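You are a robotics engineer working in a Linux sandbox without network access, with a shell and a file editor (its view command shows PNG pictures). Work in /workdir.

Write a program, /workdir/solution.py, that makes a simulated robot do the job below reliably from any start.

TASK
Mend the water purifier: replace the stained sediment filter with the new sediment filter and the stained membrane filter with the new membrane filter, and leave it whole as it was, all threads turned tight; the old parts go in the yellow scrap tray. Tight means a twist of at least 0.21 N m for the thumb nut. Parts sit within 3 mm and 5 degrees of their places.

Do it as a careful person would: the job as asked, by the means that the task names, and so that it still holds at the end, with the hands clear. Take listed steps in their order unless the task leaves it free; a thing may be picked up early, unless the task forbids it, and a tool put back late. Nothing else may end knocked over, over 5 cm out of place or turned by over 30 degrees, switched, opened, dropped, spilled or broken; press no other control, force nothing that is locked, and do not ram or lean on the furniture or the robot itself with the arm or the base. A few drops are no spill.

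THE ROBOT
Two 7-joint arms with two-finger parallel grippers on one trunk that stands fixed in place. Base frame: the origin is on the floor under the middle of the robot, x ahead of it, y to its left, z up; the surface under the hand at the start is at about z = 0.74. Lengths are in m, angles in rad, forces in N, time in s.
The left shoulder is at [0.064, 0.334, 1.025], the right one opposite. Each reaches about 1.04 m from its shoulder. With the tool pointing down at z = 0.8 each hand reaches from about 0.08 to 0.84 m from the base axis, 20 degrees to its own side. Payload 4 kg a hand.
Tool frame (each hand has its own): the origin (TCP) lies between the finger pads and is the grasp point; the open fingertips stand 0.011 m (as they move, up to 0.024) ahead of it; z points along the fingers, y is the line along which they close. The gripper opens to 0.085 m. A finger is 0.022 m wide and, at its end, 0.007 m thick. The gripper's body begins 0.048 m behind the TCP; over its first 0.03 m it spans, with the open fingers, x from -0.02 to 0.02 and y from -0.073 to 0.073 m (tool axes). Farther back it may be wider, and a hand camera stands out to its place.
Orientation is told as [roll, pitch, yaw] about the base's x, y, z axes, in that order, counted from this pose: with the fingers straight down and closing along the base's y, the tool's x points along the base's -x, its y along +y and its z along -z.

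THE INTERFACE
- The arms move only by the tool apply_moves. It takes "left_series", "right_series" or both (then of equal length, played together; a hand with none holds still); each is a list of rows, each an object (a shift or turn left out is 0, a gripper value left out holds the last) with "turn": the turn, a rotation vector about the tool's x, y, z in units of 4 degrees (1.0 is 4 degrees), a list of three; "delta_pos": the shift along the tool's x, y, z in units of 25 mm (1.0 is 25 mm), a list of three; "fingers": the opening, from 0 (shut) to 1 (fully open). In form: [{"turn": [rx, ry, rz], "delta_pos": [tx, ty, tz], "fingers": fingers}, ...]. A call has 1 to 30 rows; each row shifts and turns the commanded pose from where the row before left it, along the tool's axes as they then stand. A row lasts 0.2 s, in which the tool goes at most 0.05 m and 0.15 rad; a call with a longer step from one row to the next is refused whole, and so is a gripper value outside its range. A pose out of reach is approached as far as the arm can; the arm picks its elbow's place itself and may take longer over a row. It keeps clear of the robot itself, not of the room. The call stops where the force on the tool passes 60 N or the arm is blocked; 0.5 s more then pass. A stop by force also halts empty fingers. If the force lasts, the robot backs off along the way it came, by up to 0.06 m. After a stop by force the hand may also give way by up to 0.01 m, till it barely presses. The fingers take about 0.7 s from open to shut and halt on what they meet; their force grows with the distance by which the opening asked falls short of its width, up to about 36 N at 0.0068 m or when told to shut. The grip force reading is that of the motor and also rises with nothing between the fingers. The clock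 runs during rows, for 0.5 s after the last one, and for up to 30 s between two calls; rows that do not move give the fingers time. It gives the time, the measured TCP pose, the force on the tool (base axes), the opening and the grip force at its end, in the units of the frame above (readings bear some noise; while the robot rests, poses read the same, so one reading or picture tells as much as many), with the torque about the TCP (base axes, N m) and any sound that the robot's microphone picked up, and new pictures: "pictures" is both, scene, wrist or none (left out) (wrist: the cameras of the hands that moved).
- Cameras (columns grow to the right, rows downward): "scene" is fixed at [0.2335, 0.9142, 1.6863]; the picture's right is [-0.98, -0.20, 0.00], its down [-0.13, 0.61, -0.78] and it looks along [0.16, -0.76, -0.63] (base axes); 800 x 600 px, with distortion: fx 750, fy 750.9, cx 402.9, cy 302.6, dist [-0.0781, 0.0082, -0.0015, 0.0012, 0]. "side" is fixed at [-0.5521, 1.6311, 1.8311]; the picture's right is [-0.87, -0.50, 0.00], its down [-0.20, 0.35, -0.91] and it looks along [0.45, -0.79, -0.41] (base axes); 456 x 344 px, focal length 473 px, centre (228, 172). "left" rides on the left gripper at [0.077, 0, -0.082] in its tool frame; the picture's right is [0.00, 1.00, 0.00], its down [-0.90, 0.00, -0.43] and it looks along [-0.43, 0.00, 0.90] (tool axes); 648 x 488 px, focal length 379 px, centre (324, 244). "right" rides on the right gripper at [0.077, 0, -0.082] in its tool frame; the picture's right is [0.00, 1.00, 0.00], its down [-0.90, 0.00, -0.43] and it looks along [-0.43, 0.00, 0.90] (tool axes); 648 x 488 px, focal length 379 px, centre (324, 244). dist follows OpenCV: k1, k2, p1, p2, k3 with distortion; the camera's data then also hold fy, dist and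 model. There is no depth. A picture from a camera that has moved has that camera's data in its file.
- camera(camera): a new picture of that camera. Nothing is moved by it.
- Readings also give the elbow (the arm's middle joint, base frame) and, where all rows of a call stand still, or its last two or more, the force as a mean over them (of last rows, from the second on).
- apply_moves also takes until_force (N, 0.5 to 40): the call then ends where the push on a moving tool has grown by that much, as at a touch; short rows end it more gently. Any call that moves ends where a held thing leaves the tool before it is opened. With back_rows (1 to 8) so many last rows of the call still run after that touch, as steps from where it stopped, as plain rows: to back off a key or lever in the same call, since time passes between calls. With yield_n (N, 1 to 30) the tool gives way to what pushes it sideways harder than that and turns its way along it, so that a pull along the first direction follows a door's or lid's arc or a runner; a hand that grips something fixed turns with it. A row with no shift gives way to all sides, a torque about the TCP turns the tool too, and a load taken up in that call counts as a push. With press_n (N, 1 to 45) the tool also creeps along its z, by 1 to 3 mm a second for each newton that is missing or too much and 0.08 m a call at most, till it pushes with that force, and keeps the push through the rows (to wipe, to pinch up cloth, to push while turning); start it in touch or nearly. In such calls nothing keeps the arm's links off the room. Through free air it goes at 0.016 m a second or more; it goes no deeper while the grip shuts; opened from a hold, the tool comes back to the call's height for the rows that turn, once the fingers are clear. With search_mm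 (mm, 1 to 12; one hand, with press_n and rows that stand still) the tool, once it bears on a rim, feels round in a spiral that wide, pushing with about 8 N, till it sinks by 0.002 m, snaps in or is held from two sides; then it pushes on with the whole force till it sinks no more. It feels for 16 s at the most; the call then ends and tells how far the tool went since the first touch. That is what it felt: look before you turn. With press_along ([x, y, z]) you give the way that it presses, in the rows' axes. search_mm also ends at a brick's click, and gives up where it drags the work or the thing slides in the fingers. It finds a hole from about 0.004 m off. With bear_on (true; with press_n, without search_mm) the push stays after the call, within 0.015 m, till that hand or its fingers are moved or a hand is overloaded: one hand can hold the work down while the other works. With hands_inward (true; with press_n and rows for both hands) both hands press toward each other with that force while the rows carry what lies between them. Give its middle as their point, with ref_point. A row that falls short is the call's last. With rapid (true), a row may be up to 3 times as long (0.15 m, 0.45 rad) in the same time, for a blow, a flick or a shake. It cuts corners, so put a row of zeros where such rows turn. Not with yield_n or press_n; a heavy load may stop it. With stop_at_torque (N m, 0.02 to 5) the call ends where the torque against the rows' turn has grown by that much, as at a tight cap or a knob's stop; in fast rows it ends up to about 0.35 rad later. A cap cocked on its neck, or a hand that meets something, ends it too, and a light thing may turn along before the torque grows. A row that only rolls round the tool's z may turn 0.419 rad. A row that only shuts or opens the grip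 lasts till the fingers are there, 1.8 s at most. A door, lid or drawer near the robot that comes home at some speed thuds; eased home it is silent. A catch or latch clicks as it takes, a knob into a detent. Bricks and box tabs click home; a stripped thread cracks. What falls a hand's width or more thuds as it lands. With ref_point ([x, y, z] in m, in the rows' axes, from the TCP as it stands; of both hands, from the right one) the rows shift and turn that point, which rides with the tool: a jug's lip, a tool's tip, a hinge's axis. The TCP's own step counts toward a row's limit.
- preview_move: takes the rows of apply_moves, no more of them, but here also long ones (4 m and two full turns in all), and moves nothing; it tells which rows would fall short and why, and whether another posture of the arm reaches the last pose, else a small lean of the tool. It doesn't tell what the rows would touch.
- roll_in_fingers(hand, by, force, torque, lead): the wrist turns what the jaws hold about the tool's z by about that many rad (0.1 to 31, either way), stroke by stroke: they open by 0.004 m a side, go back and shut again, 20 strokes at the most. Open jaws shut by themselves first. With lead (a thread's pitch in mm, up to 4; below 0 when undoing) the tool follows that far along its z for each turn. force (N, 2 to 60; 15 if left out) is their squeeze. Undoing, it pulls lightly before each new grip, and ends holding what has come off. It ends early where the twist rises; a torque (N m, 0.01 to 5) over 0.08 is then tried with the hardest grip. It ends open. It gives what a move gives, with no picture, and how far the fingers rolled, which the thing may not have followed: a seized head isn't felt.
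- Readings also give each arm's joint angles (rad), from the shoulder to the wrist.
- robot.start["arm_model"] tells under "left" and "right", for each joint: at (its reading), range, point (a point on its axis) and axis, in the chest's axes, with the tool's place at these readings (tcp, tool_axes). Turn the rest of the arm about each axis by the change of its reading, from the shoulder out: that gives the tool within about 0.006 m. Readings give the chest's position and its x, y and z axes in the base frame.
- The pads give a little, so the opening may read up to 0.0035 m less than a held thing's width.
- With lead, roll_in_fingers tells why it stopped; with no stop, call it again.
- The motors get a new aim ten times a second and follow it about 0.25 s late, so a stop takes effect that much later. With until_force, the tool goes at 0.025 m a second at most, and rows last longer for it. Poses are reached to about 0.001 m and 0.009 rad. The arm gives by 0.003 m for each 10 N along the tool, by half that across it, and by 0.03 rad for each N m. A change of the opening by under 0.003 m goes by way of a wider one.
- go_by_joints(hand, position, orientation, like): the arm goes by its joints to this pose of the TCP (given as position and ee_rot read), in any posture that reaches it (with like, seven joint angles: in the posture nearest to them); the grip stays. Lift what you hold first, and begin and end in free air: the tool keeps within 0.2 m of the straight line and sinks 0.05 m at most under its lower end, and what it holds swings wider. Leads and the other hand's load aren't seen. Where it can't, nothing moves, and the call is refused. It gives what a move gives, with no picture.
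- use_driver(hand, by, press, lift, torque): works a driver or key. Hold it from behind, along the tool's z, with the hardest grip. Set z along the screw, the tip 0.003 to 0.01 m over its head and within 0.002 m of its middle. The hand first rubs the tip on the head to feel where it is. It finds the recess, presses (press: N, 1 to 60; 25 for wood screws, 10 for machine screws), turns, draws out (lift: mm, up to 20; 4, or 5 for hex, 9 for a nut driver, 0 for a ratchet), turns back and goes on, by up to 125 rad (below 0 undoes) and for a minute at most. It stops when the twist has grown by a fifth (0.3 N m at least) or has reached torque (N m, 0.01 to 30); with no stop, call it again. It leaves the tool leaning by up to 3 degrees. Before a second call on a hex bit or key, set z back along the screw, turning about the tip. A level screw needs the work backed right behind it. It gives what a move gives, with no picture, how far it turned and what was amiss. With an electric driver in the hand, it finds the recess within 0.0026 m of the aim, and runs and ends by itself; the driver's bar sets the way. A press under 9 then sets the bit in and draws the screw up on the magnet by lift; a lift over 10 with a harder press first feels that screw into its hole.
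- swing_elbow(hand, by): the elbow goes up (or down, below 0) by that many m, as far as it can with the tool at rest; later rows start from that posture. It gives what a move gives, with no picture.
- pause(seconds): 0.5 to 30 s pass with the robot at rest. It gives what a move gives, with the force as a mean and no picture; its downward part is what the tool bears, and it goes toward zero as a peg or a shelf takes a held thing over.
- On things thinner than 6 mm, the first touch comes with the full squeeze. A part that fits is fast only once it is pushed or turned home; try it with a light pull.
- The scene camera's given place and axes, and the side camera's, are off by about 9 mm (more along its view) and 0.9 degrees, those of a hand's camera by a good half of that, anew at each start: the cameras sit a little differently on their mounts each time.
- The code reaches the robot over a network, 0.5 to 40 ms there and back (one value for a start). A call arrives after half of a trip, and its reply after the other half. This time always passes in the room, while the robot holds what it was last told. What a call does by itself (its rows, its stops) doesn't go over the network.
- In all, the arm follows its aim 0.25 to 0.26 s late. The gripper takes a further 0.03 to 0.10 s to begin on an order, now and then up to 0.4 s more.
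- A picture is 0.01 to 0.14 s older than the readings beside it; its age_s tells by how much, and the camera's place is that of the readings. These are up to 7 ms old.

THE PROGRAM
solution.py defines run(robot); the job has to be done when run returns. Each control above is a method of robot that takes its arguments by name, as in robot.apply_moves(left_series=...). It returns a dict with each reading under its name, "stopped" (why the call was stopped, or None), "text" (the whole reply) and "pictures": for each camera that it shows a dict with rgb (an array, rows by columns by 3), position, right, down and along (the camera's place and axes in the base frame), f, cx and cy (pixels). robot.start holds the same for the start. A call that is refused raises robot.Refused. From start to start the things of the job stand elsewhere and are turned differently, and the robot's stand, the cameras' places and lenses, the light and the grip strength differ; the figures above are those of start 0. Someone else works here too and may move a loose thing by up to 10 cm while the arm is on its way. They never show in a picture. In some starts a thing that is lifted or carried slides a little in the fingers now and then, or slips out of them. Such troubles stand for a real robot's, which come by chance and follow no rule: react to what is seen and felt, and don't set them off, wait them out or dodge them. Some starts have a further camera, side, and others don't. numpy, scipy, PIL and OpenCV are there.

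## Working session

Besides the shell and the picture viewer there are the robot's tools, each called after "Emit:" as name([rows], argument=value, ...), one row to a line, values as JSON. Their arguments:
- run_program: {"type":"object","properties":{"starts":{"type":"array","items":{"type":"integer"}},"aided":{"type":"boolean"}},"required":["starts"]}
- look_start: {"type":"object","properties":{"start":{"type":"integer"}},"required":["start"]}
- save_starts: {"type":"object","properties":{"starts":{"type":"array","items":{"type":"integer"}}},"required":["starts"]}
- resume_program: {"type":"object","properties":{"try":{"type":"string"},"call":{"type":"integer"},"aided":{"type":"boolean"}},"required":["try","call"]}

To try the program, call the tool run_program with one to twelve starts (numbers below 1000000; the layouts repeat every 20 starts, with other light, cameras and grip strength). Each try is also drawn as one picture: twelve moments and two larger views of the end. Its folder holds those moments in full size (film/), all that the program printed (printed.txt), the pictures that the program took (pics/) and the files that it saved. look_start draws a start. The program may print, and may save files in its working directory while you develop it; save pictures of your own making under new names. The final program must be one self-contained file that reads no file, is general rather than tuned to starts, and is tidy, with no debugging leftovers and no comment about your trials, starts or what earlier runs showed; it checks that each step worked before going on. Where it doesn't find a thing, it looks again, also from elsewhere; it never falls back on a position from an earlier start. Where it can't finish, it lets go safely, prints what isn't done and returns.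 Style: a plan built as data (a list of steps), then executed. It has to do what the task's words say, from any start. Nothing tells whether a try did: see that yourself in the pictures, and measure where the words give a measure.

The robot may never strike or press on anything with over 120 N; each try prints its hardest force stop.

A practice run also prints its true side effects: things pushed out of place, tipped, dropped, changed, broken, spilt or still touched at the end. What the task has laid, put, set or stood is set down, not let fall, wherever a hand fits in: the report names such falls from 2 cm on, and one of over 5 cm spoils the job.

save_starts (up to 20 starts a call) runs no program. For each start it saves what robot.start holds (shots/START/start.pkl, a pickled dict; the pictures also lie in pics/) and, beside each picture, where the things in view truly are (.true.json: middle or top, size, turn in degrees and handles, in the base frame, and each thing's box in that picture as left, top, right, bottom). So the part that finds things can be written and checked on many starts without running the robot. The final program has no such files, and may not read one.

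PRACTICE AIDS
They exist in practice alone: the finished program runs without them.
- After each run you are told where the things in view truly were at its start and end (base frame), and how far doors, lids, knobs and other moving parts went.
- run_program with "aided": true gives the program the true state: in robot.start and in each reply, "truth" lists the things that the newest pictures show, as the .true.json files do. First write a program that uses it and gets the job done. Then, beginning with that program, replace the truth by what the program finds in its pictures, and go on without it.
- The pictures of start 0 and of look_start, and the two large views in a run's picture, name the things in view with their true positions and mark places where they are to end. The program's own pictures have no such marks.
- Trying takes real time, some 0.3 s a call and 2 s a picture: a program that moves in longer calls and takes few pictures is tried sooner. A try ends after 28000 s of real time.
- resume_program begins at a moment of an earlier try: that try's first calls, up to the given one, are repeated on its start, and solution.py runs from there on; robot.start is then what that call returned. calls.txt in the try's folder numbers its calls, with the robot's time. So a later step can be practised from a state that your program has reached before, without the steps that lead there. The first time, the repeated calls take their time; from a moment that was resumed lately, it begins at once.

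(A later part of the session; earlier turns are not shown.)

View /workdir/pics/m1.png

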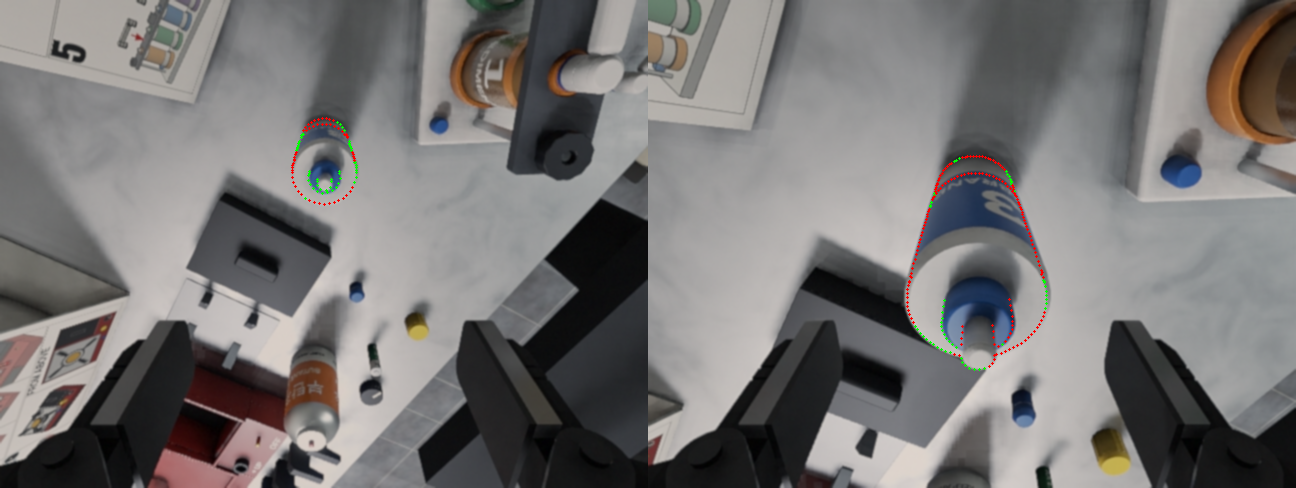

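```bash
cd /workdir; ls; wc -l src/*; cat dev/build.sh; cat dev/l.sh; ls runs 2>/dev/null | tail -5
```

```text
dev
pics
runs
shots
solution.py
src
src_v014
src_v022
src_v026
start0
   95 src/a_head.py
  253 src/b_models.py
  166 src/c_vision.py
  122 src/d_find.py
  235 src/e_arm.py
  205 src/f_bench.py
  468 src/g_job.py
 1544 total
#!/bin/bash
# build.sh [final] | build.sh dev [RESUME state file] [STOP index]
cd /workdir; cat src/*.py > solution.py
if [ "$1" != final ]; then cat dev/wrap.py >> solution.py; echo "RESUME, STOP = '$2', ${3:-0}" >> solution.py; fi
python3 -c "import ast;ast.parse(open('solution.py').read())" && wc -l solution.py
#!/bin/bash
# l.sh rundir : tidy log
sed 's/head pan, tilt: \[[^]]*\]//; s/ elb \[[^]]*\]//; s/  */ /g; s/; the commanded pose is now the measured one//' /workdir/runs/$1/log.txt
031_start3
031_start4
031_start6
031_start7
031_start9
```

```bash
cd /workdir; cat src/a_head.py src/b_models.py src/c_vision.py
```

```text
"""Mend the water purifier: replace its sediment filter and its membrane filter.

The hand cameras find each thing by fitting a model of plain solids to the edges in
their pictures. The job itself is the list PLAN near the end of this file.
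"""
from dataclasses import dataclass, field, replace

import cv2
import numpy as np
from scipy import ndimage
from scipy.optimize import least_squares
from scipy.spatial.transform import Rotation

TABLE = 0.74                               # height of the work surface
DOWN = np.diag([-1.0, 1.0, -1.0])          # tool axes at roll = pitch = yaw = 0


class Trouble(Exception):
    """Something that keeps a step from being done."""


# ---------------------------------------------------------------- frames

def frame(position=(0, 0, 0), turn=(0, 0, 0)):
    """A 4 x 4 frame from a position and a rotation vector."""
    out = np.eye(4)
    out[:3, :3] = Rotation.from_rotvec(turn).as_matrix()
    out[:3, 3] = position
    return out


def level(x, y, z, yaw=0.0):
    return frame((x, y, z), (0, 0, yaw))


def tool_down(x, y, z, yaw=0.0):
    """The pose of a tool that points down."""
    out = level(x, y, z, yaw)
    out[:3, :3] = out[:3, :3] @ DOWN
    return out


def slanted(point, back, roll=0.0, pitch=0.0):
    """The pose of a tool that aims at a point from so far back, turned from the vertical."""
    return frame(point, (roll, pitch, 0)) @ tool_down(0, 0, back)


def plumb(tool):
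    return tool_down(*tool[:3, 3], heading(tool))


def shifted(pose, by):
    return frame(by) @ pose


def at_height(pose, z):
    return shifted(pose, (0, 0, z - pose[2, 3]))


def transform(pose, points):
    return points @ pose[:3, :3].T + pose[:3, 3]


def turned(points, yaw):
    return points @ level(0, 0, 0, yaw)[:2, :2].T


def turn_between(a, b):
    """The rotation vector, in the base frame, that turns frame a into frame b."""
    return Rotation.from_matrix(b[:3, :3] @ a[:3, :3].T).as_rotvec()


def heading(pose):
    """The yaw of a thing or a tool, read from its y axis."""
    return np.arctan2(-pose[0, 1], pose[1, 1])


def wrap(angle, period=2 * np.pi):
    return (angle + period / 2) % period - period / 2


def apart(a, b):
    """The level distance between two frames."""
    return np.hypot(*(a[:2, 3] - b[:2, 3]))


def ring(radius, count=8, x=0.0):
    angles = np.arange(count) * 2 * np.pi / count
    return np.c_[x + radius * np.cos(angles), radius * np.sin(angles)]


def lattice(xs, ys):
    return np.array([(x, y) for x in xs for y in ys], float)


# ---------------------------------------------------------------- models

PAINT = {'table': (0.62, 0.62, 0.62), 'white': (0.95, 0.95, 0.95), 'steel': (0.7, 0.7, 0.7),
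         'slate': (0.27, 0.28, 0.3), 'black': (0.15, 0.15, 0.16), 'brown': (0.5, 0.32, 0.18),
         'orange': (0.85, 0.45, 0.15), 'green': (0.2, 0.58, 0.33), 'blue': (0.15, 0.42, 0.75),
         'purple': (0.45, 0.25, 0.58), 'yellow': (0.8, 0.71, 0.4), 'ochre': (0.46, 0.34, 0.1),
         'gloss': (1.2, 1.2, 1.2), 'unknown': (np.nan,) * 3}
HUES = {'orange': (24, 12), 'yellow': (48, 10), 'green': (145, 25), 'blue': (213, 16), 'purple': (275, 22)}


@dataclass
class Solid:
    """An upright cylinder (size: radius) or box (size: half lengths), with holes (x, radius)."""
    paint: str
    bottom: float
    top: float
    size: object
    at: tuple = (0.0, 0.0)
    holes: tuple = ()

    def hit(self, eye, rays):
        """How far each ray from the eye goes till it meets the solid, and how well lit it is there."""
        start = eye - (*self.at, 0)

        def slab(axis, low, high):
            return np.sort((np.array([[low], [high]]) - start[axis]) / rays[:, axis], axis=0)

        def tube(x, radius):
            offset = start[:2] - (x, 0)
            a, b = (rays[:, :2] ** 2).sum(1), rays[:, :2] @ offset
            root = np.sqrt(b * b - a * (offset @ offset - radius ** 2))
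            return np.array([-b - root, -b + root]) / a

        with np.errstate(all='ignore'):
            spans = [slab(2, self.bottom, self.top)]
            if np.isscalar(self.size):
                spans.append(tube(0, self.size))
            else:
                spans += [slab(axis, -half, half) for axis, half in enumerate(self.size)]
            near, far = np.max([s[0] for s in spans], 0), np.min([s[1] for s in spans], 0)
            light = np.ones(len(rays))
            for hole in self.holes:
                enter, leave = tube(*hole)
                within = (enter < near) & (near < leave)
                near[within], light[within] = leave[within], 0.6
            return np.where((near < far) & (near > 0), near, np.inf), light

    def contains(self, points):
        x, y, z = (points - (*self.at, 0)).T
        within = np.hypot(x, y) < self.size if np.isscalar(self.size) else (np.abs(np.c_[x, y]) < self.size).all(1)
        for at, radius in self.holes:
            within &= np.hypot(x - at, y) > radius
        return within & (self.bottom < z) & (z < self.top)

    def corners(self):
        """Points that span the solid."""
        outline = ring(self.size, 12) if np.isscalar(self.size) else lattice((-1, 1), (-1, 1)) * self.size
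        return np.array([(*xy, z) for xy in outline + self.at for z in (self.bottom, self.top)])

    def outline(self, eye, step):
        """Points, with their directions, on the lines that may show as edges from the eye."""
        rims, posts = [], []
        circles = list(self.holes)
        if np.isscalar(self.size):
            circles.append((0, self.size))
            away = eye[:2] - self.at
            if np.hypot(*away) > self.size:
                angles = np.arctan2(away[1], away[0]) + np.array([-1, 1]) * np.arccos(self.size / np.hypot(*away))
                posts = self.size * np.c_[np.cos(angles), np.sin(angles)]
        else:
            corners = np.array([(-1, -1), (1, -1), (1, 1), (-1, 1)]) * self.size
            for a, b in zip(corners, np.roll(corners, 1, 0)):
                length = np.hypot(*(b - a))
                along = np.arange(0.005, length - 0.0049, step)[:, None]
                rims.append((a + along * (b - a) / length, np.tile((b - a) / length, (len(along), 1))))
        for x, radius in circles:
            unit = ring(1, int(max(8, 2 * np.pi * radius / step)))
            rims.append((radius * unit + (x, 0), unit[:, ::-1] * (-1, 1)))
        lines = [np.c_[xy, np.full(len(xy), z), way, np.zeros(len(xy))]
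                 for xy, way in rims for z in (self.bottom, self.top)]
        lines += [[(*xy, z, 0, 0, 1)] for xy in posts for z in np.arange(self.bottom + step, self.top, 2 * step)]
        lines = np.concatenate(lines)
        return lines[:, :3] + (*self.at, 0), lines[:, 3:]


@dataclass(eq=False)
class Hold:
    """A way to hold a thing."""
    tool: np.ndarray            # the tool's pose in the thing's frame
    width: float                # the opening that reads while it is held
    opening: float              # the opening with which the hand comes and goes
    turns: tuple = (0.0, np.pi)     # turns of the tool about the vertical that serve as well
    topple: float = None        # of a hold that turns a fallen thing up: the rest of the turn, which it makes by itself


@dataclass(eq=False)
class Kind:
    """A kind of thing as it stands or lies, in a level frame on the surface under it."""
    solids: list
    marks: list                 # (look, height, points) for the coarse search; '-' negates a look
    period: float               # the turn after which it looks the same; 0 if it is round
    hold: Hold = None
    slant: Hold = None          # of a fallen thing: the hold that turns it up, if the first one does not
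    body: np.ndarray = field(default_factory=frame)     # the frame of the solids
    faint: bool = False         # whether it may look darker than the table as well as lighter

    @property
    def top(self):
        return max(solid.top for solid in self.solids)

    def corners(self):
        return transform(self.body, np.concatenate([solid.corners() for solid in self.solids]))


YAWS = np.radians(np.arange(0, 360, 15))
QUARTER = np.pi / 2


def filter_kinds(colour, body):
    """A filter standing, and lying."""
    solids = [Solid(body, 0, 0.1243, 0.0252), Solid(colour if body == 'white' else body, 0.0425, 0.1185, 0.0256),
              Solid(colour, 0.12, 0.137, 0.0118), Solid(body, 0.13, 0.152, 0.005)]
    shell, label = ('white', colour) if body == 'white' else ('orange', 'orange')
    standing = Kind(solids, [(colour, 0.137, ring(0.0085)), (shell, 0.124, ring(0.02)), (label, 0.08, ring(0.008))],
                    0, Hold(tool_down(0, 0, 0.115), 0.049, 0.08, YAWS))
    lying = Kind(solids, [(colour, 0.026, lattice((0.06, 0.064), (-0.005, 0.005))),
                          (label, 0.026, lattice((-0.02, 0, 0.02, 0.035), (-0.017, 0, 0.017))),
                          (shell, 0.026, lattice((-0.06, -0.045), (-0.017, 0, 0.017))),
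                          ('-' + label, 0.026, lattice((-0.02, 0.03), (-0.04, 0.04)))],
                 2 * np.pi, Hold(tool_down(0, 0, 0.029), 0.049, 0.08),
                 Hold(slanted((0.027, 0, 0.03), 0, pitch=0.75), 0.049, 0.08, (0.0,), 0.0),
                 frame((-0.07, 0, 0.0256), (0, QUARTER, 0)))
    return standing, lying


def walls(paint, top, x, y, thickness):
    half = thickness / 2
    return [wall for side in (-1, 1) for wall in (Solid(paint, 0, top, (half, y), (side * (x - half), 0)),
                                                  Solid(paint, 0, top, (x, half), (0, side * (y - half))))]


SLOTS = {'orange': -0.114, 'green': -0.038, 'blue': 0.038, 'purple': 0.114}
STUD = 0.16
BASE = Kind([Solid('white', 0, 0.031, (0.1793, 0.0544))]
            + [Solid(colour, 0.03, 0.048, 0.031, (x, 0), ((0, 0.026),)) for colour, x in SLOTS.items()]
            + [Solid('steel', 0.03, 0.178, 0.004, (x, 0)) for x in (-STUD, STUD)]
            + [Solid('blue', 0.03, 0.042, 0.0076, (x, 0.038)) for x in (-STUD, STUD)],
            [(colour, 0.045, ring(0.028, x=x)) for colour, x in SLOTS.items()], 2 * np.pi)
TRAY = Kind([Solid('ochre', 0, 0.004, (0.072, 0.097)), *walls('ochre', 0.0445, 0.073, 0.098, 0.001),
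             *walls('yellow', 0.045, 0.075, 0.1, 0.003)],
            [('yellow', 0.045, lattice((-0.065, 0, 0.065), (-0.09, -0.03, 0.03, 0.09))),
             ('-yellow', 0.045, lattice((-0.09, 0.09), (-0.08, 0, 0.08))),
             ('-yellow', 0.045, lattice((-0.055, 0, 0.055), (-0.115, 0.115)))], np.pi)
HOLES = tuple((x, 0.0122) for x in SLOTS.values()) + ((-STUD, 0.0048), (STUD, 0.0048))
PLATE = Kind([Solid('slate', 0, 0.01, (0.1752, 0.024), holes=HOLES), Solid('slate', 0.01, 0.034, (0.017, 0.006)),
              Solid('unknown', 0, 0.0001, (0.17, 0.013))],
             [('dark', 0.01, lattice(np.linspace(-0.165, 0.165, 12), (-0.017, 0.017))),
              ('-dark', 0.01, lattice(np.linspace(-0.15, 0.15, 6), (-0.034, 0.034))),
              ('-dark', 0.01, lattice((-0.187, 0.187), (-0.012, 0.012)))],
             np.pi, Hold(tool_down(0, 0, 0.038), 0.012, 0.036))
PLATE_TIPPED = Kind(PLATE.solids, [(look, 0.025, points * (1, 0.75)) for look, _, points in PLATE.marks], 2 * np.pi,
                    Hold(slanted((0, 0.0112, 0.0318), 0.024, roll=-0.644), 0.01, 0.028, (0.0,), 0.7),
                    body=frame((0, 0, 0.0252), (-2.214, 0, 0)))


def nut_marks(z):
    return [('dark', z, ring(0.008)), ('-dark', z, ring(0.025, 12))]


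NUT = Kind([Solid('black', 0, 0.006, 0.009), Solid('black', 0.006, 0.0175, 0.0147)], nut_marks(0.0175),
           0, Hold(tool_down(0, 0, 0.028), 0.028, 0.044, YAWS))
NUT_SLANT = Hold(slanted((0, 0, 0.015), 0.0175, pitch=0.96), 0.028, 0.044, (0.0,), 0.0)
NUT_ON_EDGE = Kind(NUT.solids, nut_marks(0.0145), 2 * np.pi, Hold(tool_down(0, 0, 0.027), 0.028, 0.044), NUT_SLANT,
                   frame((-0.012, 0, 0.0145), (0, QUARTER, 0)))
NUT_UPSIDE_DOWN = replace(NUT, marks=nut_marks(0.0115), hold=replace(NUT.hold, tool=tool_down(0, 0, 0.0255)),
                          slant=NUT_SLANT, body=frame((0, 0, 0.0175), (0, np.pi, 0)))


def pipe_marks(z):
    return [('pale', z, lattice(np.linspace(-0.04, 0.04, 9), (0,))),
            ('-pale', z, lattice(np.linspace(-0.02, 0.02, 4), (-0.014, 0.014))),
            ('-pale', z, lattice((-0.056, 0.056), (0,)))]


PIPE = Kind([Solid('white', 0.02, 0.0265, (0.038, 0.007)), Solid('white', 0.0155, 0.0285, (0.038, 0.004))]
            + [Solid(*part, (x, 0)) for x in (-0.038, 0.038)
               for part in (('blue', 0, 0.0022, 0.0098), ('white', 0.001, 0.029, 0.0095),
                            ('gloss', 0.0289, 0.0291, 0.0085))],
            pipe_marks(0.029), np.pi, Hold(tool_down(0, 0, 0.03), 0.0136, 0.04), faint=True)
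PIPE_ON_SIDE = Kind(PIPE.solids, pipe_marks(0.013) + [('pale', 0.016, lattice((-0.038, 0.038), (-0.015, -0.008)))],
                    2 * np.pi, Hold(tool_down(0, 0, 0.026), 0.0136, 0.04),
                    Hold(slanted((0, 0, 0.0096), 0.019, roll=-0.2), 0.0136, 0.028, (0.0,), 0.32),
                    frame((0, -0.022, 0.0096), (-QUARTER, 0, 0)), faint=True)
PIPE_UPSIDE_DOWN = Kind(PIPE.solids + [Solid(paint, -depth, 0, radius, (x, 0)) for x in (-0.038, 0.038)
                                       for paint, depth, radius in (('white', 0.001, 0.0095), ('black', 0.0011, 0.005))],
                        pipe_marks(0.012) + [('dark', 0.03, lattice((-0.038, 0.038), (0,)))],
                        np.pi, Hold(tool_down(0, 0, 0.027), 0.0136, 0.028, topple=0.55),
                        body=frame((0, 0, 0.029), (np.pi, 0, 0)), faint=True)
NUTS = NUT, NUT_ON_EDGE, NUT_UPSIDE_DOWN
PIPES = PIPE, PIPE_ON_SIDE, PIPE_UPSIDE_DOWN


class Thing:
    """A thing and where it is: loose (holder None), in another thing, or in a hand.

    Its kinds are the ways in which it may rest: upright, and then each a turn farther from that.
    """

    def __init__(self, name, kinds, holder=None, local=None):
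        self.name, self.kinds, self.kind, self.holder = name, kinds, kinds[0], holder
        self.local, self.lost = (frame(), True) if local is None else (local, False)

    @property
    def pose(self):
        return self.local if self.holder is None else self.holder.pose @ self.local

    @property
    def body(self):
        return self.pose @ self.kind.body

    @property
    def middle(self):
        return transform(self.body, np.array([0, 0, self.kind.top / 2]))

    @property
    def hang(self):
        """How far below the TCP it reaches when it is carried."""
        return self.kinds[0].hold.tool[2, 3]

    def put(self, pose, holder=None):
        self.holder = holder
        self.local = pose if holder is None else np.linalg.inv(holder.pose) @ pose

    def lose(self):
        self.put(self.pose)
        self.lost = True

    def turn_up(self, topple):
        """Count it as of the next kind toward upright, and as having toppled that way about its x axis."""
        before, self.kind = self.kind, self.kinds[self.kinds.index(self.kind) - 1]
        middle = frame((0, 0, self.kind.top / 2))
        self.local = self.local @ before.body @ middle @ frame(turn=(topple, 0, 0))
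        self.local = self.local @ np.linalg.inv(self.kind.body @ middle)


def finger_solids(opening):
    """The fingers in the tool frame, a little too large."""
    inner = opening / 2
    return [solid for side in (-1, 1) for solid in (
        Solid('unknown', -0.03, 0.026, (0.012, 0.009), (0, side * (inner + 0.008))),
        Solid('unknown', -0.06, -0.008, (0.021, 0.04), (0, side * (inner + 0.04))))]


# ---------------------------------------------------------------- vision

class View:
    """A hand camera's picture, with its colour cast and brightness evened out."""

    def __init__(self, picture, arm):
        rgb = cv2.GaussianBlur(picture['rgb'].astype(np.float32), (0, 0), 0.8)
        sample = rgb[:320:4, ::4].reshape(-1, 3)
        bright = sample.mean(1)
        grey = (np.ptp(sample, axis=1) < 0.25 * bright) & (bright > 0.5 * np.percentile(bright, 90)) & (bright < 245)
        self.image = rgb * (0.62 / np.median(sample[grey] if grey.any() else sample + 1, axis=0))
        self.told = frame(picture['position'])
        self.told[:3, :3] = np.c_[picture['right'], picture['down'], picture['along']]
        self.focal, self.centre = picture['f'], np.array([picture['cx'], picture['cy']]) - 0.5
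        self.arm = arm
        self.hand = [(arm.pose, finger_solids(arm.opening))]
        if arm.held:
            self.hand.append((arm.held.body, arm.held.kind.solids))

    @property
    def pose(self):
        return self.told @ self.arm.mount

    def project(self, points, pose=None):
        local = transform(np.linalg.inv(self.pose if pose is None else pose), points)
        return self.focal * local[..., :2] / np.maximum(local[..., 2:], 1e-3) + self.centre

    def inside(self, pixels, border=3):
        return ((pixels >= border) & (pixels <= np.array(self.image.shape[1::-1]) - 1 - border)).all(-1)

    def colours(self, pixels):
        return cv2.remap(self.image, pixels.astype(np.float32), None, cv2.INTER_LINEAR, borderMode=cv2.BORDER_REPLICATE)

    def cast(self, pixels, things):
        """For each pixel: at what depth it shows one of the things or the hand, and what paint it shows."""
        rays = np.c_[(pixels - self.centre) / self.focal, np.ones(len(pixels))]
        depth, paint = np.full(len(rays), np.inf), np.tile(PAINT['table'], (len(rays), 1))
        for body, solids in [(thing.body, thing.kind.solids) for thing in things] + self.hand:
            camera = np.linalg.inv(body) @ self.pose
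            ways = rays @ camera[:3, :3].T
            for solid in solids:
                reach, light = solid.hit(camera[:3, 3], ways)
                nearer = reach < depth
                depth[nearer], paint[nearer] = reach[nearer], np.outer(light[nearer], PAINT[solid.paint])
        return depth, paint

    def shows(self, thing, scene):
        """Whether a thing ought to be in plain sight."""
        pixels = self.project(transform(thing.body, np.array([(0, 0, 0), (0, 0, thing.kind.top)])))
        return (self.inside(pixels, 40).all() and np.linalg.norm((self.pose - thing.pose)[:3, 3]) < 0.45
                and len(self.expected_edges([thing], scene)[0]) > 30)

    def steps(self, pixels, gaps, things):
        """The steps in colour that the things make across these pixels, and which of them are plain to see."""
        ahead, behind = np.split(self.cast(np.concatenate([pixels + gaps, pixels - gaps]), things)[1], 2)
        return ahead - behind, np.nan_to_num(np.linalg.norm(ahead - behind, axis=1)) > 0.15

    def expected_edges(self, group, scene):
        """The visible edges of a group of things: points, normals in the picture, and steps in colour."""
        points, ways = [], []
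        for thing in group:
            body = thing.body
            eye = transform(np.linalg.inv(body), self.pose[:3, 3])
            for solid in thing.kind.solids:
                step = 5 * np.linalg.norm(eye - (*solid.at, solid.top)) / self.focal
                point, way = solid.outline(eye, step)
                points.append(transform(body, point))
                ways.append(way @ body[:3, :3].T)
        points, ways = np.concatenate(points), np.concatenate(ways)
        pixels = self.project(points)
        normals = (self.project(points + 1e-5 * ways) - pixels)[:, ::-1] * (1, -1)
        normals /= np.linalg.norm(normals, axis=1, keepdims=True) + 1e-12
        things = group + [thing for thing in scene if thing not in group]
        keep = np.flatnonzero(self.inside(pixels))
        for gap in (0.03, 2.0):
            steps, shows = self.steps(pixels[keep], gap * normals[keep], things)
            keep, steps = keep[shows], steps[shows]
        return points[keep], normals[keep], steps

    def found_edges(self, points, normals, steps, reach, faint):
        """Where, along its normal, each expected edge shows in the picture, and how clearly (1 is plain)."""
        pixels = self.project(points)
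        offsets = np.arange(-reach - 1.5, reach + 1.6, 0.5)
        lines = pixels[:, None] + offsets[:, None] * normals[:, None]
        across = normals[:, None, ::-1] * (1, -1)
        profile = sum(self.colours(lines + side * across) for side in (-1.5, 0, 1.5)) / 3
        signal = (profile * steps[:, None]).sum(2) / (steps ** 2).sum(1, keepdims=True)
        slope = (signal[:, 3:] - signal[:, :-3]) / 1.5
        if faint:
            slope = np.maximum(slope, -0.5 * slope)
        offsets = offsets[:-3] + 0.75
        peak = np.zeros(slope.shape, bool)
        peak[:, 1:-1] = (slope[:, 1:-1] >= slope[:, 2:]) & (slope[:, 1:-1] > slope[:, :-2])
        merit = np.where(peak, np.clip(slope, 0, 0.3) * (1 - 0.5 * (offsets / (reach + 1)) ** 2), 0)
        rows, best = np.arange(len(points)), merit.argmax(1).clip(1, len(offsets) - 2)
        before, top, after = (slope[rows, best + k] for k in (-1, 0, 1))
        shift = offsets[best] + 0.25 * np.clip((before - after) / np.minimum(before - 2 * top + after, -1e-6), -2, 2)
        clear = np.where(peak[rows, best], np.clip((top - 0.02) / 0.08, 0, 3), 0)
        return pixels + shift[:, None] * normals, clear

    def plans(self, grid, heights, things=()):
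        """The picture laid onto a grid at each of the heights, and where the hand and the things leave that in sight."""
        coarse = lattice(*(np.arange(0, size, 4) for size in self.image.shape[:2]))[:, ::-1]
        depths = self.cast(coarse, things)[0].reshape(-1, (self.image.shape[1] + 3) // 4)
        for z in heights:
            points = np.dstack([grid, np.full(grid.shape[:2], z)])
            pixels = self.project(points)
            seen = self.inside(pixels)
            columns, rows = (pixels[seen] / 4).astype(int).T
            seen[seen] = depths[rows, columns] > (points[seen] - self.pose[:3, 3]) @ self.pose[:3, 2] - 0.01
            yield self.colours(pixels), seen


ON_TABLE = (0.02, 0.02, 1e-6, 1e-6, 1e-6, 0.3)
PROPPED = (0.02, 0.02, 0.01, 0.1, 0.1, 0.3)
FIXED = (1e-6,) * 6
MOUNT_PLAY = (0.005,) * 3 + (0.01,) * 3


def fit(thing, views, scene, play=ON_TABLE, calibrate=False, reaches=(14, 7, 3, 2)):
    """Move a thing, with all that it holds, onto its edges in the views.

    play is how freely it may shift and turn along its own axes. With calibrate, the
    camera's place on the hand is fitted too. Gives the share of the expected edges that
    were found, along whichever of its x and y axes they tell less about.
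    """
    group = [thing] + [other for other in scene if other.holder is thing]
    arm = views[0].arm
    scale = np.r_[play, MOUNT_PLAY if calibrate else []]
    scale[5] *= thing.kind.period > 0
    support = 0.0
    for reach in reaches:
        matches = []
        for view in views:
            points, normals, steps = view.expected_edges(group, scene)
            if len(points):
                pixels, clear = view.found_edges(points, normals, steps, reach, thing.kind.faint)
                strength = np.minimum(np.linalg.norm(steps, axis=1), 0.8)
                matches.append((view, transform(np.linalg.inv(thing.pose), points), normals, pixels, clear, strength))
        if sum(len(match[1]) for match in matches) < 20:
            return 0.0
        clear, strength = (np.concatenate([match[k] for match in matches]) for k in (4, 5))

        def misses(x):
            step = x * scale
            pose = thing.pose @ frame(step[:3], step[3:6])
            mount = frame(step[6:9], step[9:]) if calibrate else np.eye(4)
            return np.concatenate([(view.project(transform(pose, points), view.pose @ mount) - pixels) * normals
                                   for view, points, normals, pixels, _, _ in matches]).sum(1)

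        x = np.zeros(len(scale))
        miss = misses(x)
        slopes = np.array([(misses(0.01 * unit) - miss) / 0.01 for unit in np.eye(len(x))]).T
        for width in np.geomspace(reach, max(0.7, reach / 6), 8):
            weight = clear * strength / (1 + ((miss + slopes @ x) / width) ** 2) ** 2
            x = -np.linalg.solve(slopes.T @ (weight[:, None] * slopes) + np.eye(len(x)), slopes.T @ (weight * miss))
        found = np.minimum(clear, 1) * (np.abs(misses(x)) < 1.5)
        telling = strength[:, None] * (slopes[:, :2] / np.abs(slopes[:, :2]).max(0)) ** 2
        support = (found @ telling / np.maximum(telling.sum(0), 3)).min()
        step = x * scale
        thing.local = thing.local @ frame(step[:3], step[3:6])
        if calibrate:
            arm.mount = arm.mount @ frame(step[6:9], step[9:])
    return support
```

```bash
cd /workdir; cat src/d_find.py src/e_arm.py
```

```text
CELL = 0.003
XS, YS = np.arange(0.1, 0.9, CELL), np.arange(-0.7, 0.5, CELL)      # the grid laid over the table
GRID = lattice(XS, YS).reshape(len(XS), len(YS), 2)


def ramp(value, low, high):
    return np.clip((value - low) / (high - low), 0, 1)


def likeness(colours, look):
    """How much each cell of a plan picture has a look: a hue, 'white', or 'dark' or 'pale' against its surround."""
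    hue, saturation, value = cv2.split(cv2.cvtColor(colours, cv2.COLOR_RGB2HSV))
    if look == 'dark':
        return ramp(value / (cv2.GaussianBlur(value, (0, 0), 0.035 / CELL) + 0.01), 0.8, 0.5)
    if look == 'white':
        return ramp(value, 0.35, 0.55) * ramp(saturation, 0.3, 0.15)
    if look == 'pale':
        return ramp(value - cv2.GaussianBlur(value, (0, 0), 0.01 / CELL), 0, 0.07) * ramp(saturation, 0.3, 0.15)
    middle, spread = HUES[look]
    near = np.exp(-0.5 * (wrap(hue - middle, 360) / spread) ** 2)
    return near * ramp(saturation, 0.22, 0.42) * ramp(value, 0.08, 0.16)


def candidates(kind, parts, views, others, floor, allowed, count=4):
    """The poses on the allowed cells of a level floor at which a kind's marks, and its parts', agree with the views."""
    marks = [(look, round(floor + local[2, 3] + z, 3), turned(points, heading(local)) + local[:2, 3])
             for each, local in [(kind, frame())] + [(part.kind, part.local) for part in parts]
             for look, z, points in each.marks]
    heights = {mark[1] for mark in marks}
    plans = dict(zip(heights, zip(*(view.plans(GRID, heights, others) for view in views))))
    size = max(np.hypot(*mark[2].T).max() for mark in marks)
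    pad, maps = int(size / CELL) + 2, {}
    for look, z in {mark[:2] for mark in marks}:
        total, seen_by = 0.003, 0.01
        for colours, seen in plans[z]:
            like = likeness(colours, look.lstrip('-'))
            total, seen_by = total + seen * (1 - like if look[0] == '-' else like), seen_by + seen
        maps[look, z] = np.pad((total / seen_by).astype(np.float32), pad)
    stride = 2 if size > 0.1 else 1
    xs, ys = XS[::stride], YS[::stride]
    best, best_yaw = np.full((len(xs), len(ys)), -np.inf), np.zeros((len(xs), len(ys)))
    for yaw in np.arange(0, kind.period + 1e-6, 0.003 * (1 + stride) / size):
        score = 0
        for look, z, points in marks:
            cells = np.round(turned(points, yaw) / CELL).astype(int) + pad
            total = sum(maps[look, z][i:i + len(XS):stride, j:j + len(YS):stride] for i, j in cells)
            score = score + np.log(0.15 + total / len(cells))
        better = score > best
        best[better], best_yaw[better] = score[better], yaw
    best[~allowed[::stride, ::stride]] = -np.inf
    poses = []
    while len(poses) < count and best.max() > -np.inf:
        i, j = np.unravel_index(best.argmax(), best.shape)
        poses.append(level(xs[i], ys[j], floor, best_yaw[i, j]))
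        best[np.hypot(xs[:, None] - xs[i], ys - ys[j]) < 0.02] = -np.inf
    return poses


def height_map(things):
    """How high the things stand over each cell of the grid."""
    heights = np.zeros((len(XS), len(YS)), np.float32)
    for thing in things:
        for solid in thing.kind.solids:
            corners = transform(thing.body, solid.corners())
            cells = np.round((corners[:, 1::-1] - (YS[0], XS[0])) / CELL).astype(np.int32)
            cover = cv2.fillConvexPoly(np.zeros_like(heights), cv2.convexHull(cells), corners[:, 2].max() - TABLE)
            heights = np.maximum(heights, cover)
    return heights


def around(pose, radius):
    """The cells of the grid within some distance of a pose."""
    return np.hypot(XS[:, None] - pose[0, 3], YS - pose[1, 3]) < radius


def disc(radius):
    cells = int(radius / CELL)
    return np.hypot(*np.ogrid[-cells:cells + 1, -cells:cells + 1]) < cells + 0.5


def distance_to(cells):
    """The distance from each cell of the grid to the marked ones; below 0 within them."""
    return (ndimage.distance_transform_edt(~cells) - ndimage.distance_transform_edt(cells)) * CELL


def lookup(grid, places, points):
    """The least value of a grid under a set of points, laid out at each of the places."""
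    cells = np.round((places[:, None] + points - (XS[0], YS[0])) / CELL).astype(int)
    return grid[cells[..., 0].clip(0, len(XS) - 1), cells[..., 1].clip(0, len(YS) - 1)].min(1)


class Table:
    """Where the table is bare, and what stands on and around it besides the things of the job."""

    def __init__(self, views, scene):
        beside = distance_to(height_map(scene) > 0)
        self.bare = np.zeros(beside.shape, bool)
        steps = []
        for view in views:
            (colours, seen), = view.plans(GRID, [TABLE])
            _, saturation, value = cv2.split(cv2.cvtColor(colours, cv2.COLOR_RGB2HSV))
            step = np.abs(np.gradient(np.log(cv2.GaussianBlur(value, (0, 0), 0.7) + 0.05)))
            plain = seen & (saturation < 0.3) & (value > 0.25) & (np.hypot(*step) < 0.035) & (beside > 0)
            regions, _ = ndimage.label(ndimage.binary_opening(plain, disc(0.01)))
            touching = np.bincount(regions[beside < 0.025], minlength=regions.max() + 1) > 60
            self.bare |= touching[regions] & (regions > 0)
            steps.append(np.ma.array(step, mask=[~seen] * 2))
        front, wall = (self.border(steps, beside < 0, axis) for axis in (0, 1))
        self.wall = YS[wall]
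        self.top = (XS[:, None] > XS[front + 1]) & (YS > YS[wall + 1])
        self.bare = ndimage.binary_closing(self.bare, disc(0.007)) & self.top
        self.clutter = np.where(ndimage.binary_opening(~self.bare & (beside > 0.015), disc(0.007)), 0.22, 0.0)
        self.clutter[:front + 6], self.clutter[:, :wall + 2] = 0.0, np.inf

    @staticmethod
    def border(steps, taken, axis):
        """The first long straight edge before the things: the table's front (axis 0) or the wall's foot (1)."""
        lines = np.ma.array([np.ma.median(step[axis], axis=1 - axis) for step in steps]).mean(0).filled(1.0)
        first = np.flatnonzero(taken.any(1 - axis))[0]
        return max(np.flatnonzero(lines[:first] > 0.04), default=0)


# ---------------------------------------------------------------- arms

NEAREST, REACH = 0.245, 0.73    # from the shoulder to the wrist, at the least and at the most
WRIST = 0.31                    # from the wrist to the TCP
FINGERTIP = 0.024               # from the TCP to the ends of the shut fingers
STIFFNESS = 5000                # of the arm across the tool, N / m
CLEAR = 0.96                    # a carried thing's foot travels this high
FREE = 0.926                    # and goes straight up at least this high before it moves sideways
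REST = {'left': (0.33, 0.42, 1.18, 0.6), 'right': (0.34, -0.28, 1.2, -0.6)}


class Chain:
    """An arm's kinematics."""

    def __init__(self, start, name):
        model = start['arm_model'][name]
        self.side = 1 if name == 'left' else -1
        self.at, self.range = np.array(model['at']), np.array(model['range'])
        self.points = np.add(model['point'], start['chest position'])
        self.axes = model['axis'] / np.linalg.norm(model['axis'], axis=1, keepdims=True)
        self.tool = frame(np.add(model['tcp'], start['chest position']),
                          Rotation.from_matrix(np.transpose(model['tool_axes'])).as_rotvec())
        self.shoulder = self.points[1]

    def forward(self, joints):
        """The tool's pose, and a point on each joint's axis with its direction."""
        link, points, axes = np.eye(4), [], []
        turns = Rotation.from_rotvec(self.axes * (joints - self.at)[:, None]).as_matrix()
        for point, axis, turn in zip(self.points, self.axes, turns):
            points.append(transform(link, point))
            axes.append(link[:3, :3] @ axis)
            link = link @ np.r_[np.c_[turn, point - turn @ point], [(0, 0, 0, 1)]]
        return link @ self.tool, np.array(points), np.array(axes)

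    def posture(self, goal):
        """Joint angles for a pose, with the elbow high and leaning to the left, away from the wall."""
        upper, fore = np.linalg.norm(self.points[[3, 5]] - self.points[[1, 3]], axis=1)
        wrist = goal[:3, 3] - WRIST * goal[:3, 2] - self.shoulder
        length, ahead = min(np.linalg.norm(wrist), upper + fore - 0.002), wrist / np.linalg.norm(wrist)
        along = (upper ** 2 - fore ** 2 + length ** 2) / (2 * length)
        left = np.cross((0, 0, 1), ahead) / np.hypot(*ahead[:2])
        for lean in np.arange(0.3, 1.0, 0.05):
            out = np.cos(lean) * np.cross(ahead, left) + np.sin(lean) * left
            elbow = along * ahead + np.sqrt(upper ** 2 - along ** 2) * out
            if self.side > 0 or elbow[1] > 0.12:
                break
        upper_yaw, fore_yaw = np.arctan2(*elbow[1::-1]), np.arctan2(*(wrist - elbow)[1::-1])
        guess = np.array([-self.side * upper_yaw, np.arccos(elbow[2] / upper),
                          self.side * (fore_yaw - upper_yaw), 1.3, 0, 1.4, 0])
        tool, _, axes = self.forward(guess)
        guess[6] = turn_between(tool, goal) @ axes[6]

        def misses(joints):
            tool, points, _ = self.forward(joints)
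            beyond = joints - joints.clip(self.range[:, 0] + 0.08, self.range[:, 1] - 0.08)
            return np.r_[100 * (tool - goal)[:3, 3], 30 * turn_between(tool, goal),
                         10 * beyond, points[3] - self.shoulder - elbow]

        return least_squares(misses, guess, max_nfev=40).x


class Arm:
    """An arm with its hand, its camera, and what it holds."""

    def __init__(self, robot, name):
        self.robot, self.name = robot, name
        self.chain = Chain(robot.start, name)
        self.rest = tool_down(*REST[name])
        self.mount, self.calibrated = frame(), False
        self.held = self.hold = None
        self.snags = []         # poses at which it met something, or could not go on
        self.read(robot.start)
        self.aim = self.pose

    def read(self, reply):
        position, angles, self.joints, self.elbow, self.opening, self.force, self.moment = (
            np.array(reply[f'{self.name}_{key}'])
            for key in ('position', 'ee_rot', 'joint angles', 'elbow', 'gripper_width', 'wrist_force', 'moment'))
        self.force = np.array(reply.get(f'{self.name}_mean force', self.force))
        self.pose = frame(position, Rotation.from_euler('xyz', angles).as_rotvec()) @ tool_down(0, 0, 0)

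    def call(self, control, **arguments):
        """Use one of the robot's controls. Gives why it stopped early, if it did."""
        try:
            reply = getattr(self.robot, control)(**arguments)
        except self.robot.Refused as refusal:
            raise Trouble(f'{control} was refused: {refusal}')
        self.read(reply)
        stopped = reply['stopped'] or ''
        if self.held and ('left the tool' in stopped or self.opening < self.hold.width / 2):
            thing, self.held, self.aim = self.held, None, self.pose
            thing.lose()
            raise Trouble(f'the {thing.name} slipped out of the fingers')
        return stopped

    def look(self):
        self.call('pause', seconds=0.5)
        return View(self.robot.camera(camera=self.name)['pictures'][self.name], self)

    def grip(self, opening):
        self.call('apply_moves', **{f'{self.name}_series': [{'fingers': opening / 0.085}]})

    def play(self, shift, turn, count, **guard):
        """Shift (base axes) and turn (tool axes) the tool in so many rows. Gives whether the guard ended that."""
        start = self.aim
        rows = [{'turn': (turn / count / np.radians(4)).tolist(),
                 'delta_pos': (shift @ (start @ frame(turn=turn * row / count))[:3, :3] / count / 0.025).tolist()}
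                for row in range(count)]
        for first in range(0, count, 30):
            stopped = self.call('apply_moves', **{f'{self.name}_series': rows[first:first + 30]}, **guard)
            if "row's line" in stopped and np.linalg.norm(shift) > 0.002:
                share = shift @ (self.pose - start)[:3, 3] / (shift @ shift)
                self.aim = shifted(start @ frame(turn=share * turn), share * shift)
                return True
            if stopped:
                self.aim = self.pose
                if "row's line" in stopped or 'the torque grew' in stopped:
                    return True
                raise self.snag(stopped)
        self.aim = shifted(start @ frame(turn=turn), shift)
        if np.linalg.norm((self.pose - self.aim)[:3, 3]) > 0.01 or np.linalg.norm(turn_between(self.pose, self.aim)) > 0.06:
            self.aim = self.pose
            raise self.snag(f'the {self.name} arm fell short')
        return False

    def snag(self, why):
        """Note the present pose as one to keep away from. Gives the Trouble to raise."""
        self.snags.append(self.pose)
        return Trouble(why)

    def move(self, goal, step=0.012, **guard):
        """Go straight to a pose, by a step a row. Gives whether the guard ended that."""
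        shift, turn = (goal - self.aim)[:3, 3], turn_between(self.aim, goal) @ self.aim[:3, :3]
        size = max(np.linalg.norm(shift) / step, np.linalg.norm(turn) / 0.1)
        return size > 0.01 and self.play(shift, turn, int(size) + 1, **guard)

    def feel(self, rise, force, step=0.002):
        """Go slowly up or down till the force has grown by so much. Gives whether it did."""
        return self.move(shifted(self.aim, (0, 0, rise)), step, until_force=force)

    def wiggle(self, radius):
        """Circle once while pressing down lightly, so that a held part finds its hole; then give way sideways."""
        steps = np.diff(np.r_[[(0, 0)], ring(radius, int(4 + 6000 * radius)), [(radius, 0), (0, 0)]], axis=0)
        rows = [{'delta_pos': [*(step / 0.025).tolist(), 0]} for step in steps]
        stopped = self.call('apply_moves', **{f'{self.name}_series': rows}, press_n=2)
        self.aim = self.pose if stopped else at_height(self.aim, self.pose[2, 3])
        self.call('pause', seconds=0.5)
        self.move(shifted(self.aim, (*self.force[:2] / STIFFNESS, 0)))

    def spin(self, angle, rise=0.0, step=0.4, **guard):
        """Turn about the vertical, anticlockwise from above. Gives whether the guard ended that."""
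        return self.play(np.array([0, 0, rise]), np.array([0, 0, -angle]), int(abs(angle) / step) + 1, **guard)

    def spin_room(self, way, wall):
        """How far the tool can spin one way (1 or -1). Anticlockwise, the elbow swings toward the wall."""
        room = 1.5 - way * wrap(heading(self.aim) - self.easy_yaw(self.aim[:2, 3], 3.4))
        return min(room, (self.elbow[1] - wall - 0.13) / 0.125) if way > 0 else room

    def travel(self, goal):
        """Go through free air by the joints, in legs that keep close to the straight line."""
        if np.abs(goal - self.aim).max() < 1e-4:
            return
        like = self.chain.posture(goal)
        midway = self.chain.forward((self.joints + like) / 2)[0]
        middle = (self.pose + goal)[:3, 3] / 2
        astray = midway[:3, 3] - middle
        if apart(self.pose, goal) > 0.08 and (np.linalg.norm(astray) > 0.04 or astray[2] < -0.01):
            self.travel(self.drawn_in(tool_down(*middle, heading(midway))))
            return self.travel(goal)
        angles = Rotation.from_matrix(goal[:3, :3] @ DOWN).as_euler('xyz')
        stopped = self.call('go_by_joints', hand=self.name, position=goal[:3, 3].tolist(),
                            orientation=angles.tolist(), like=like.tolist())
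        self.aim = self.pose if stopped else goal
        if stopped:
            raise Trouble(stopped)

    def ceiling(self, places):
        """How high the tool can go over places that this arm may work at; 0 over the others."""
        away = np.linalg.norm(places - self.chain.shoulder[:2], axis=-1)
        allowed = (NEAREST < away) & (away < REACH) & ((self.name == 'right') | (places[..., 1] > -0.12))
        return allowed * (self.chain.shoulder[2] - WRIST + np.sqrt(np.abs(REACH ** 2 - away ** 2)))

    def headroom(self, thing, places):
        """How much higher than it must this arm can lift a thing over these places."""
        return self.ceiling(places) - FREE - thing.hang

    def leeway(self, places):
        """How far a thing at these places could shift and still be within reach."""
        away = np.linalg.norm(places - self.chain.shoulder[:2], axis=-1)
        return np.minimum(away - NEAREST, REACH - 0.02 - away)

    def carrying_height(self):
        return CLEAR + (self.held.hang if self.held else 0.03)

    def drawn_in(self, pose):
        """The pose, moved toward or away from the shoulder as far as is needed to reach it."""
        x, y, z = pose[:3, 3] - self.chain.shoulder
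        away = np.hypot(x, y)
        reached = np.clip(away, NEAREST, np.sqrt(REACH ** 2 - (z + WRIST) ** 2))
        return shifted(pose, np.array([x, y, 0]) * (reached / away - 1))

    def under_ceiling(self, pose, z):
        return at_height(pose, min(z, self.ceiling(pose[:2, 3]) or z))

    def come_over(self, pose, z):
        """Travel at height z to over a pose."""
        self.rise(z)
        self.travel(self.drawn_in(at_height(plumb(pose), z)))
        self.move(self.under_ceiling(plumb(pose), z))

    def rise(self, z):
        """Go up to height z, and point straight down there."""
        if self.aim[2, 3] < z - 0.002:
            self.move(self.under_ceiling(self.aim, z), step=0.025)
            self.move(self.drawn_in(at_height(self.aim, z)))
        self.move(plumb(self.aim))

    def easy_yaw(self, places, turn=1.9):
        """The yaw at which the wrist is so far turned from the end of its range."""
        x, y = (places - self.chain.shoulder[:2]).T
        return np.arctan2(y, x) + self.chain.side * turn

    def strain(self, places, yaw):
        """How awkward a yaw of the tool is over these places."""
        turn = self.chain.side * (yaw - self.easy_yaw(places, 0)) % (2 * np.pi)
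        return np.abs(turn - 1.9) + 50 * ((turn < 0.35) | (turn > 5.9))

    def lean_strain(self, places, way):
        """How awkward it is over these places for the tool to point so far sideways."""
        outward = places - self.chain.shoulder[:2]
        wrist = places - WRIST * way
        barred = (self.ceiling(wrist) < 1.0) | (self.leeway(wrist) < 0.035) | (wrist < (0.22, -0.25)).any(1)
        return 100 * np.hypot(*way) * barred + 20 * np.abs(outward @ way) / np.linalg.norm(outward, axis=1)
```

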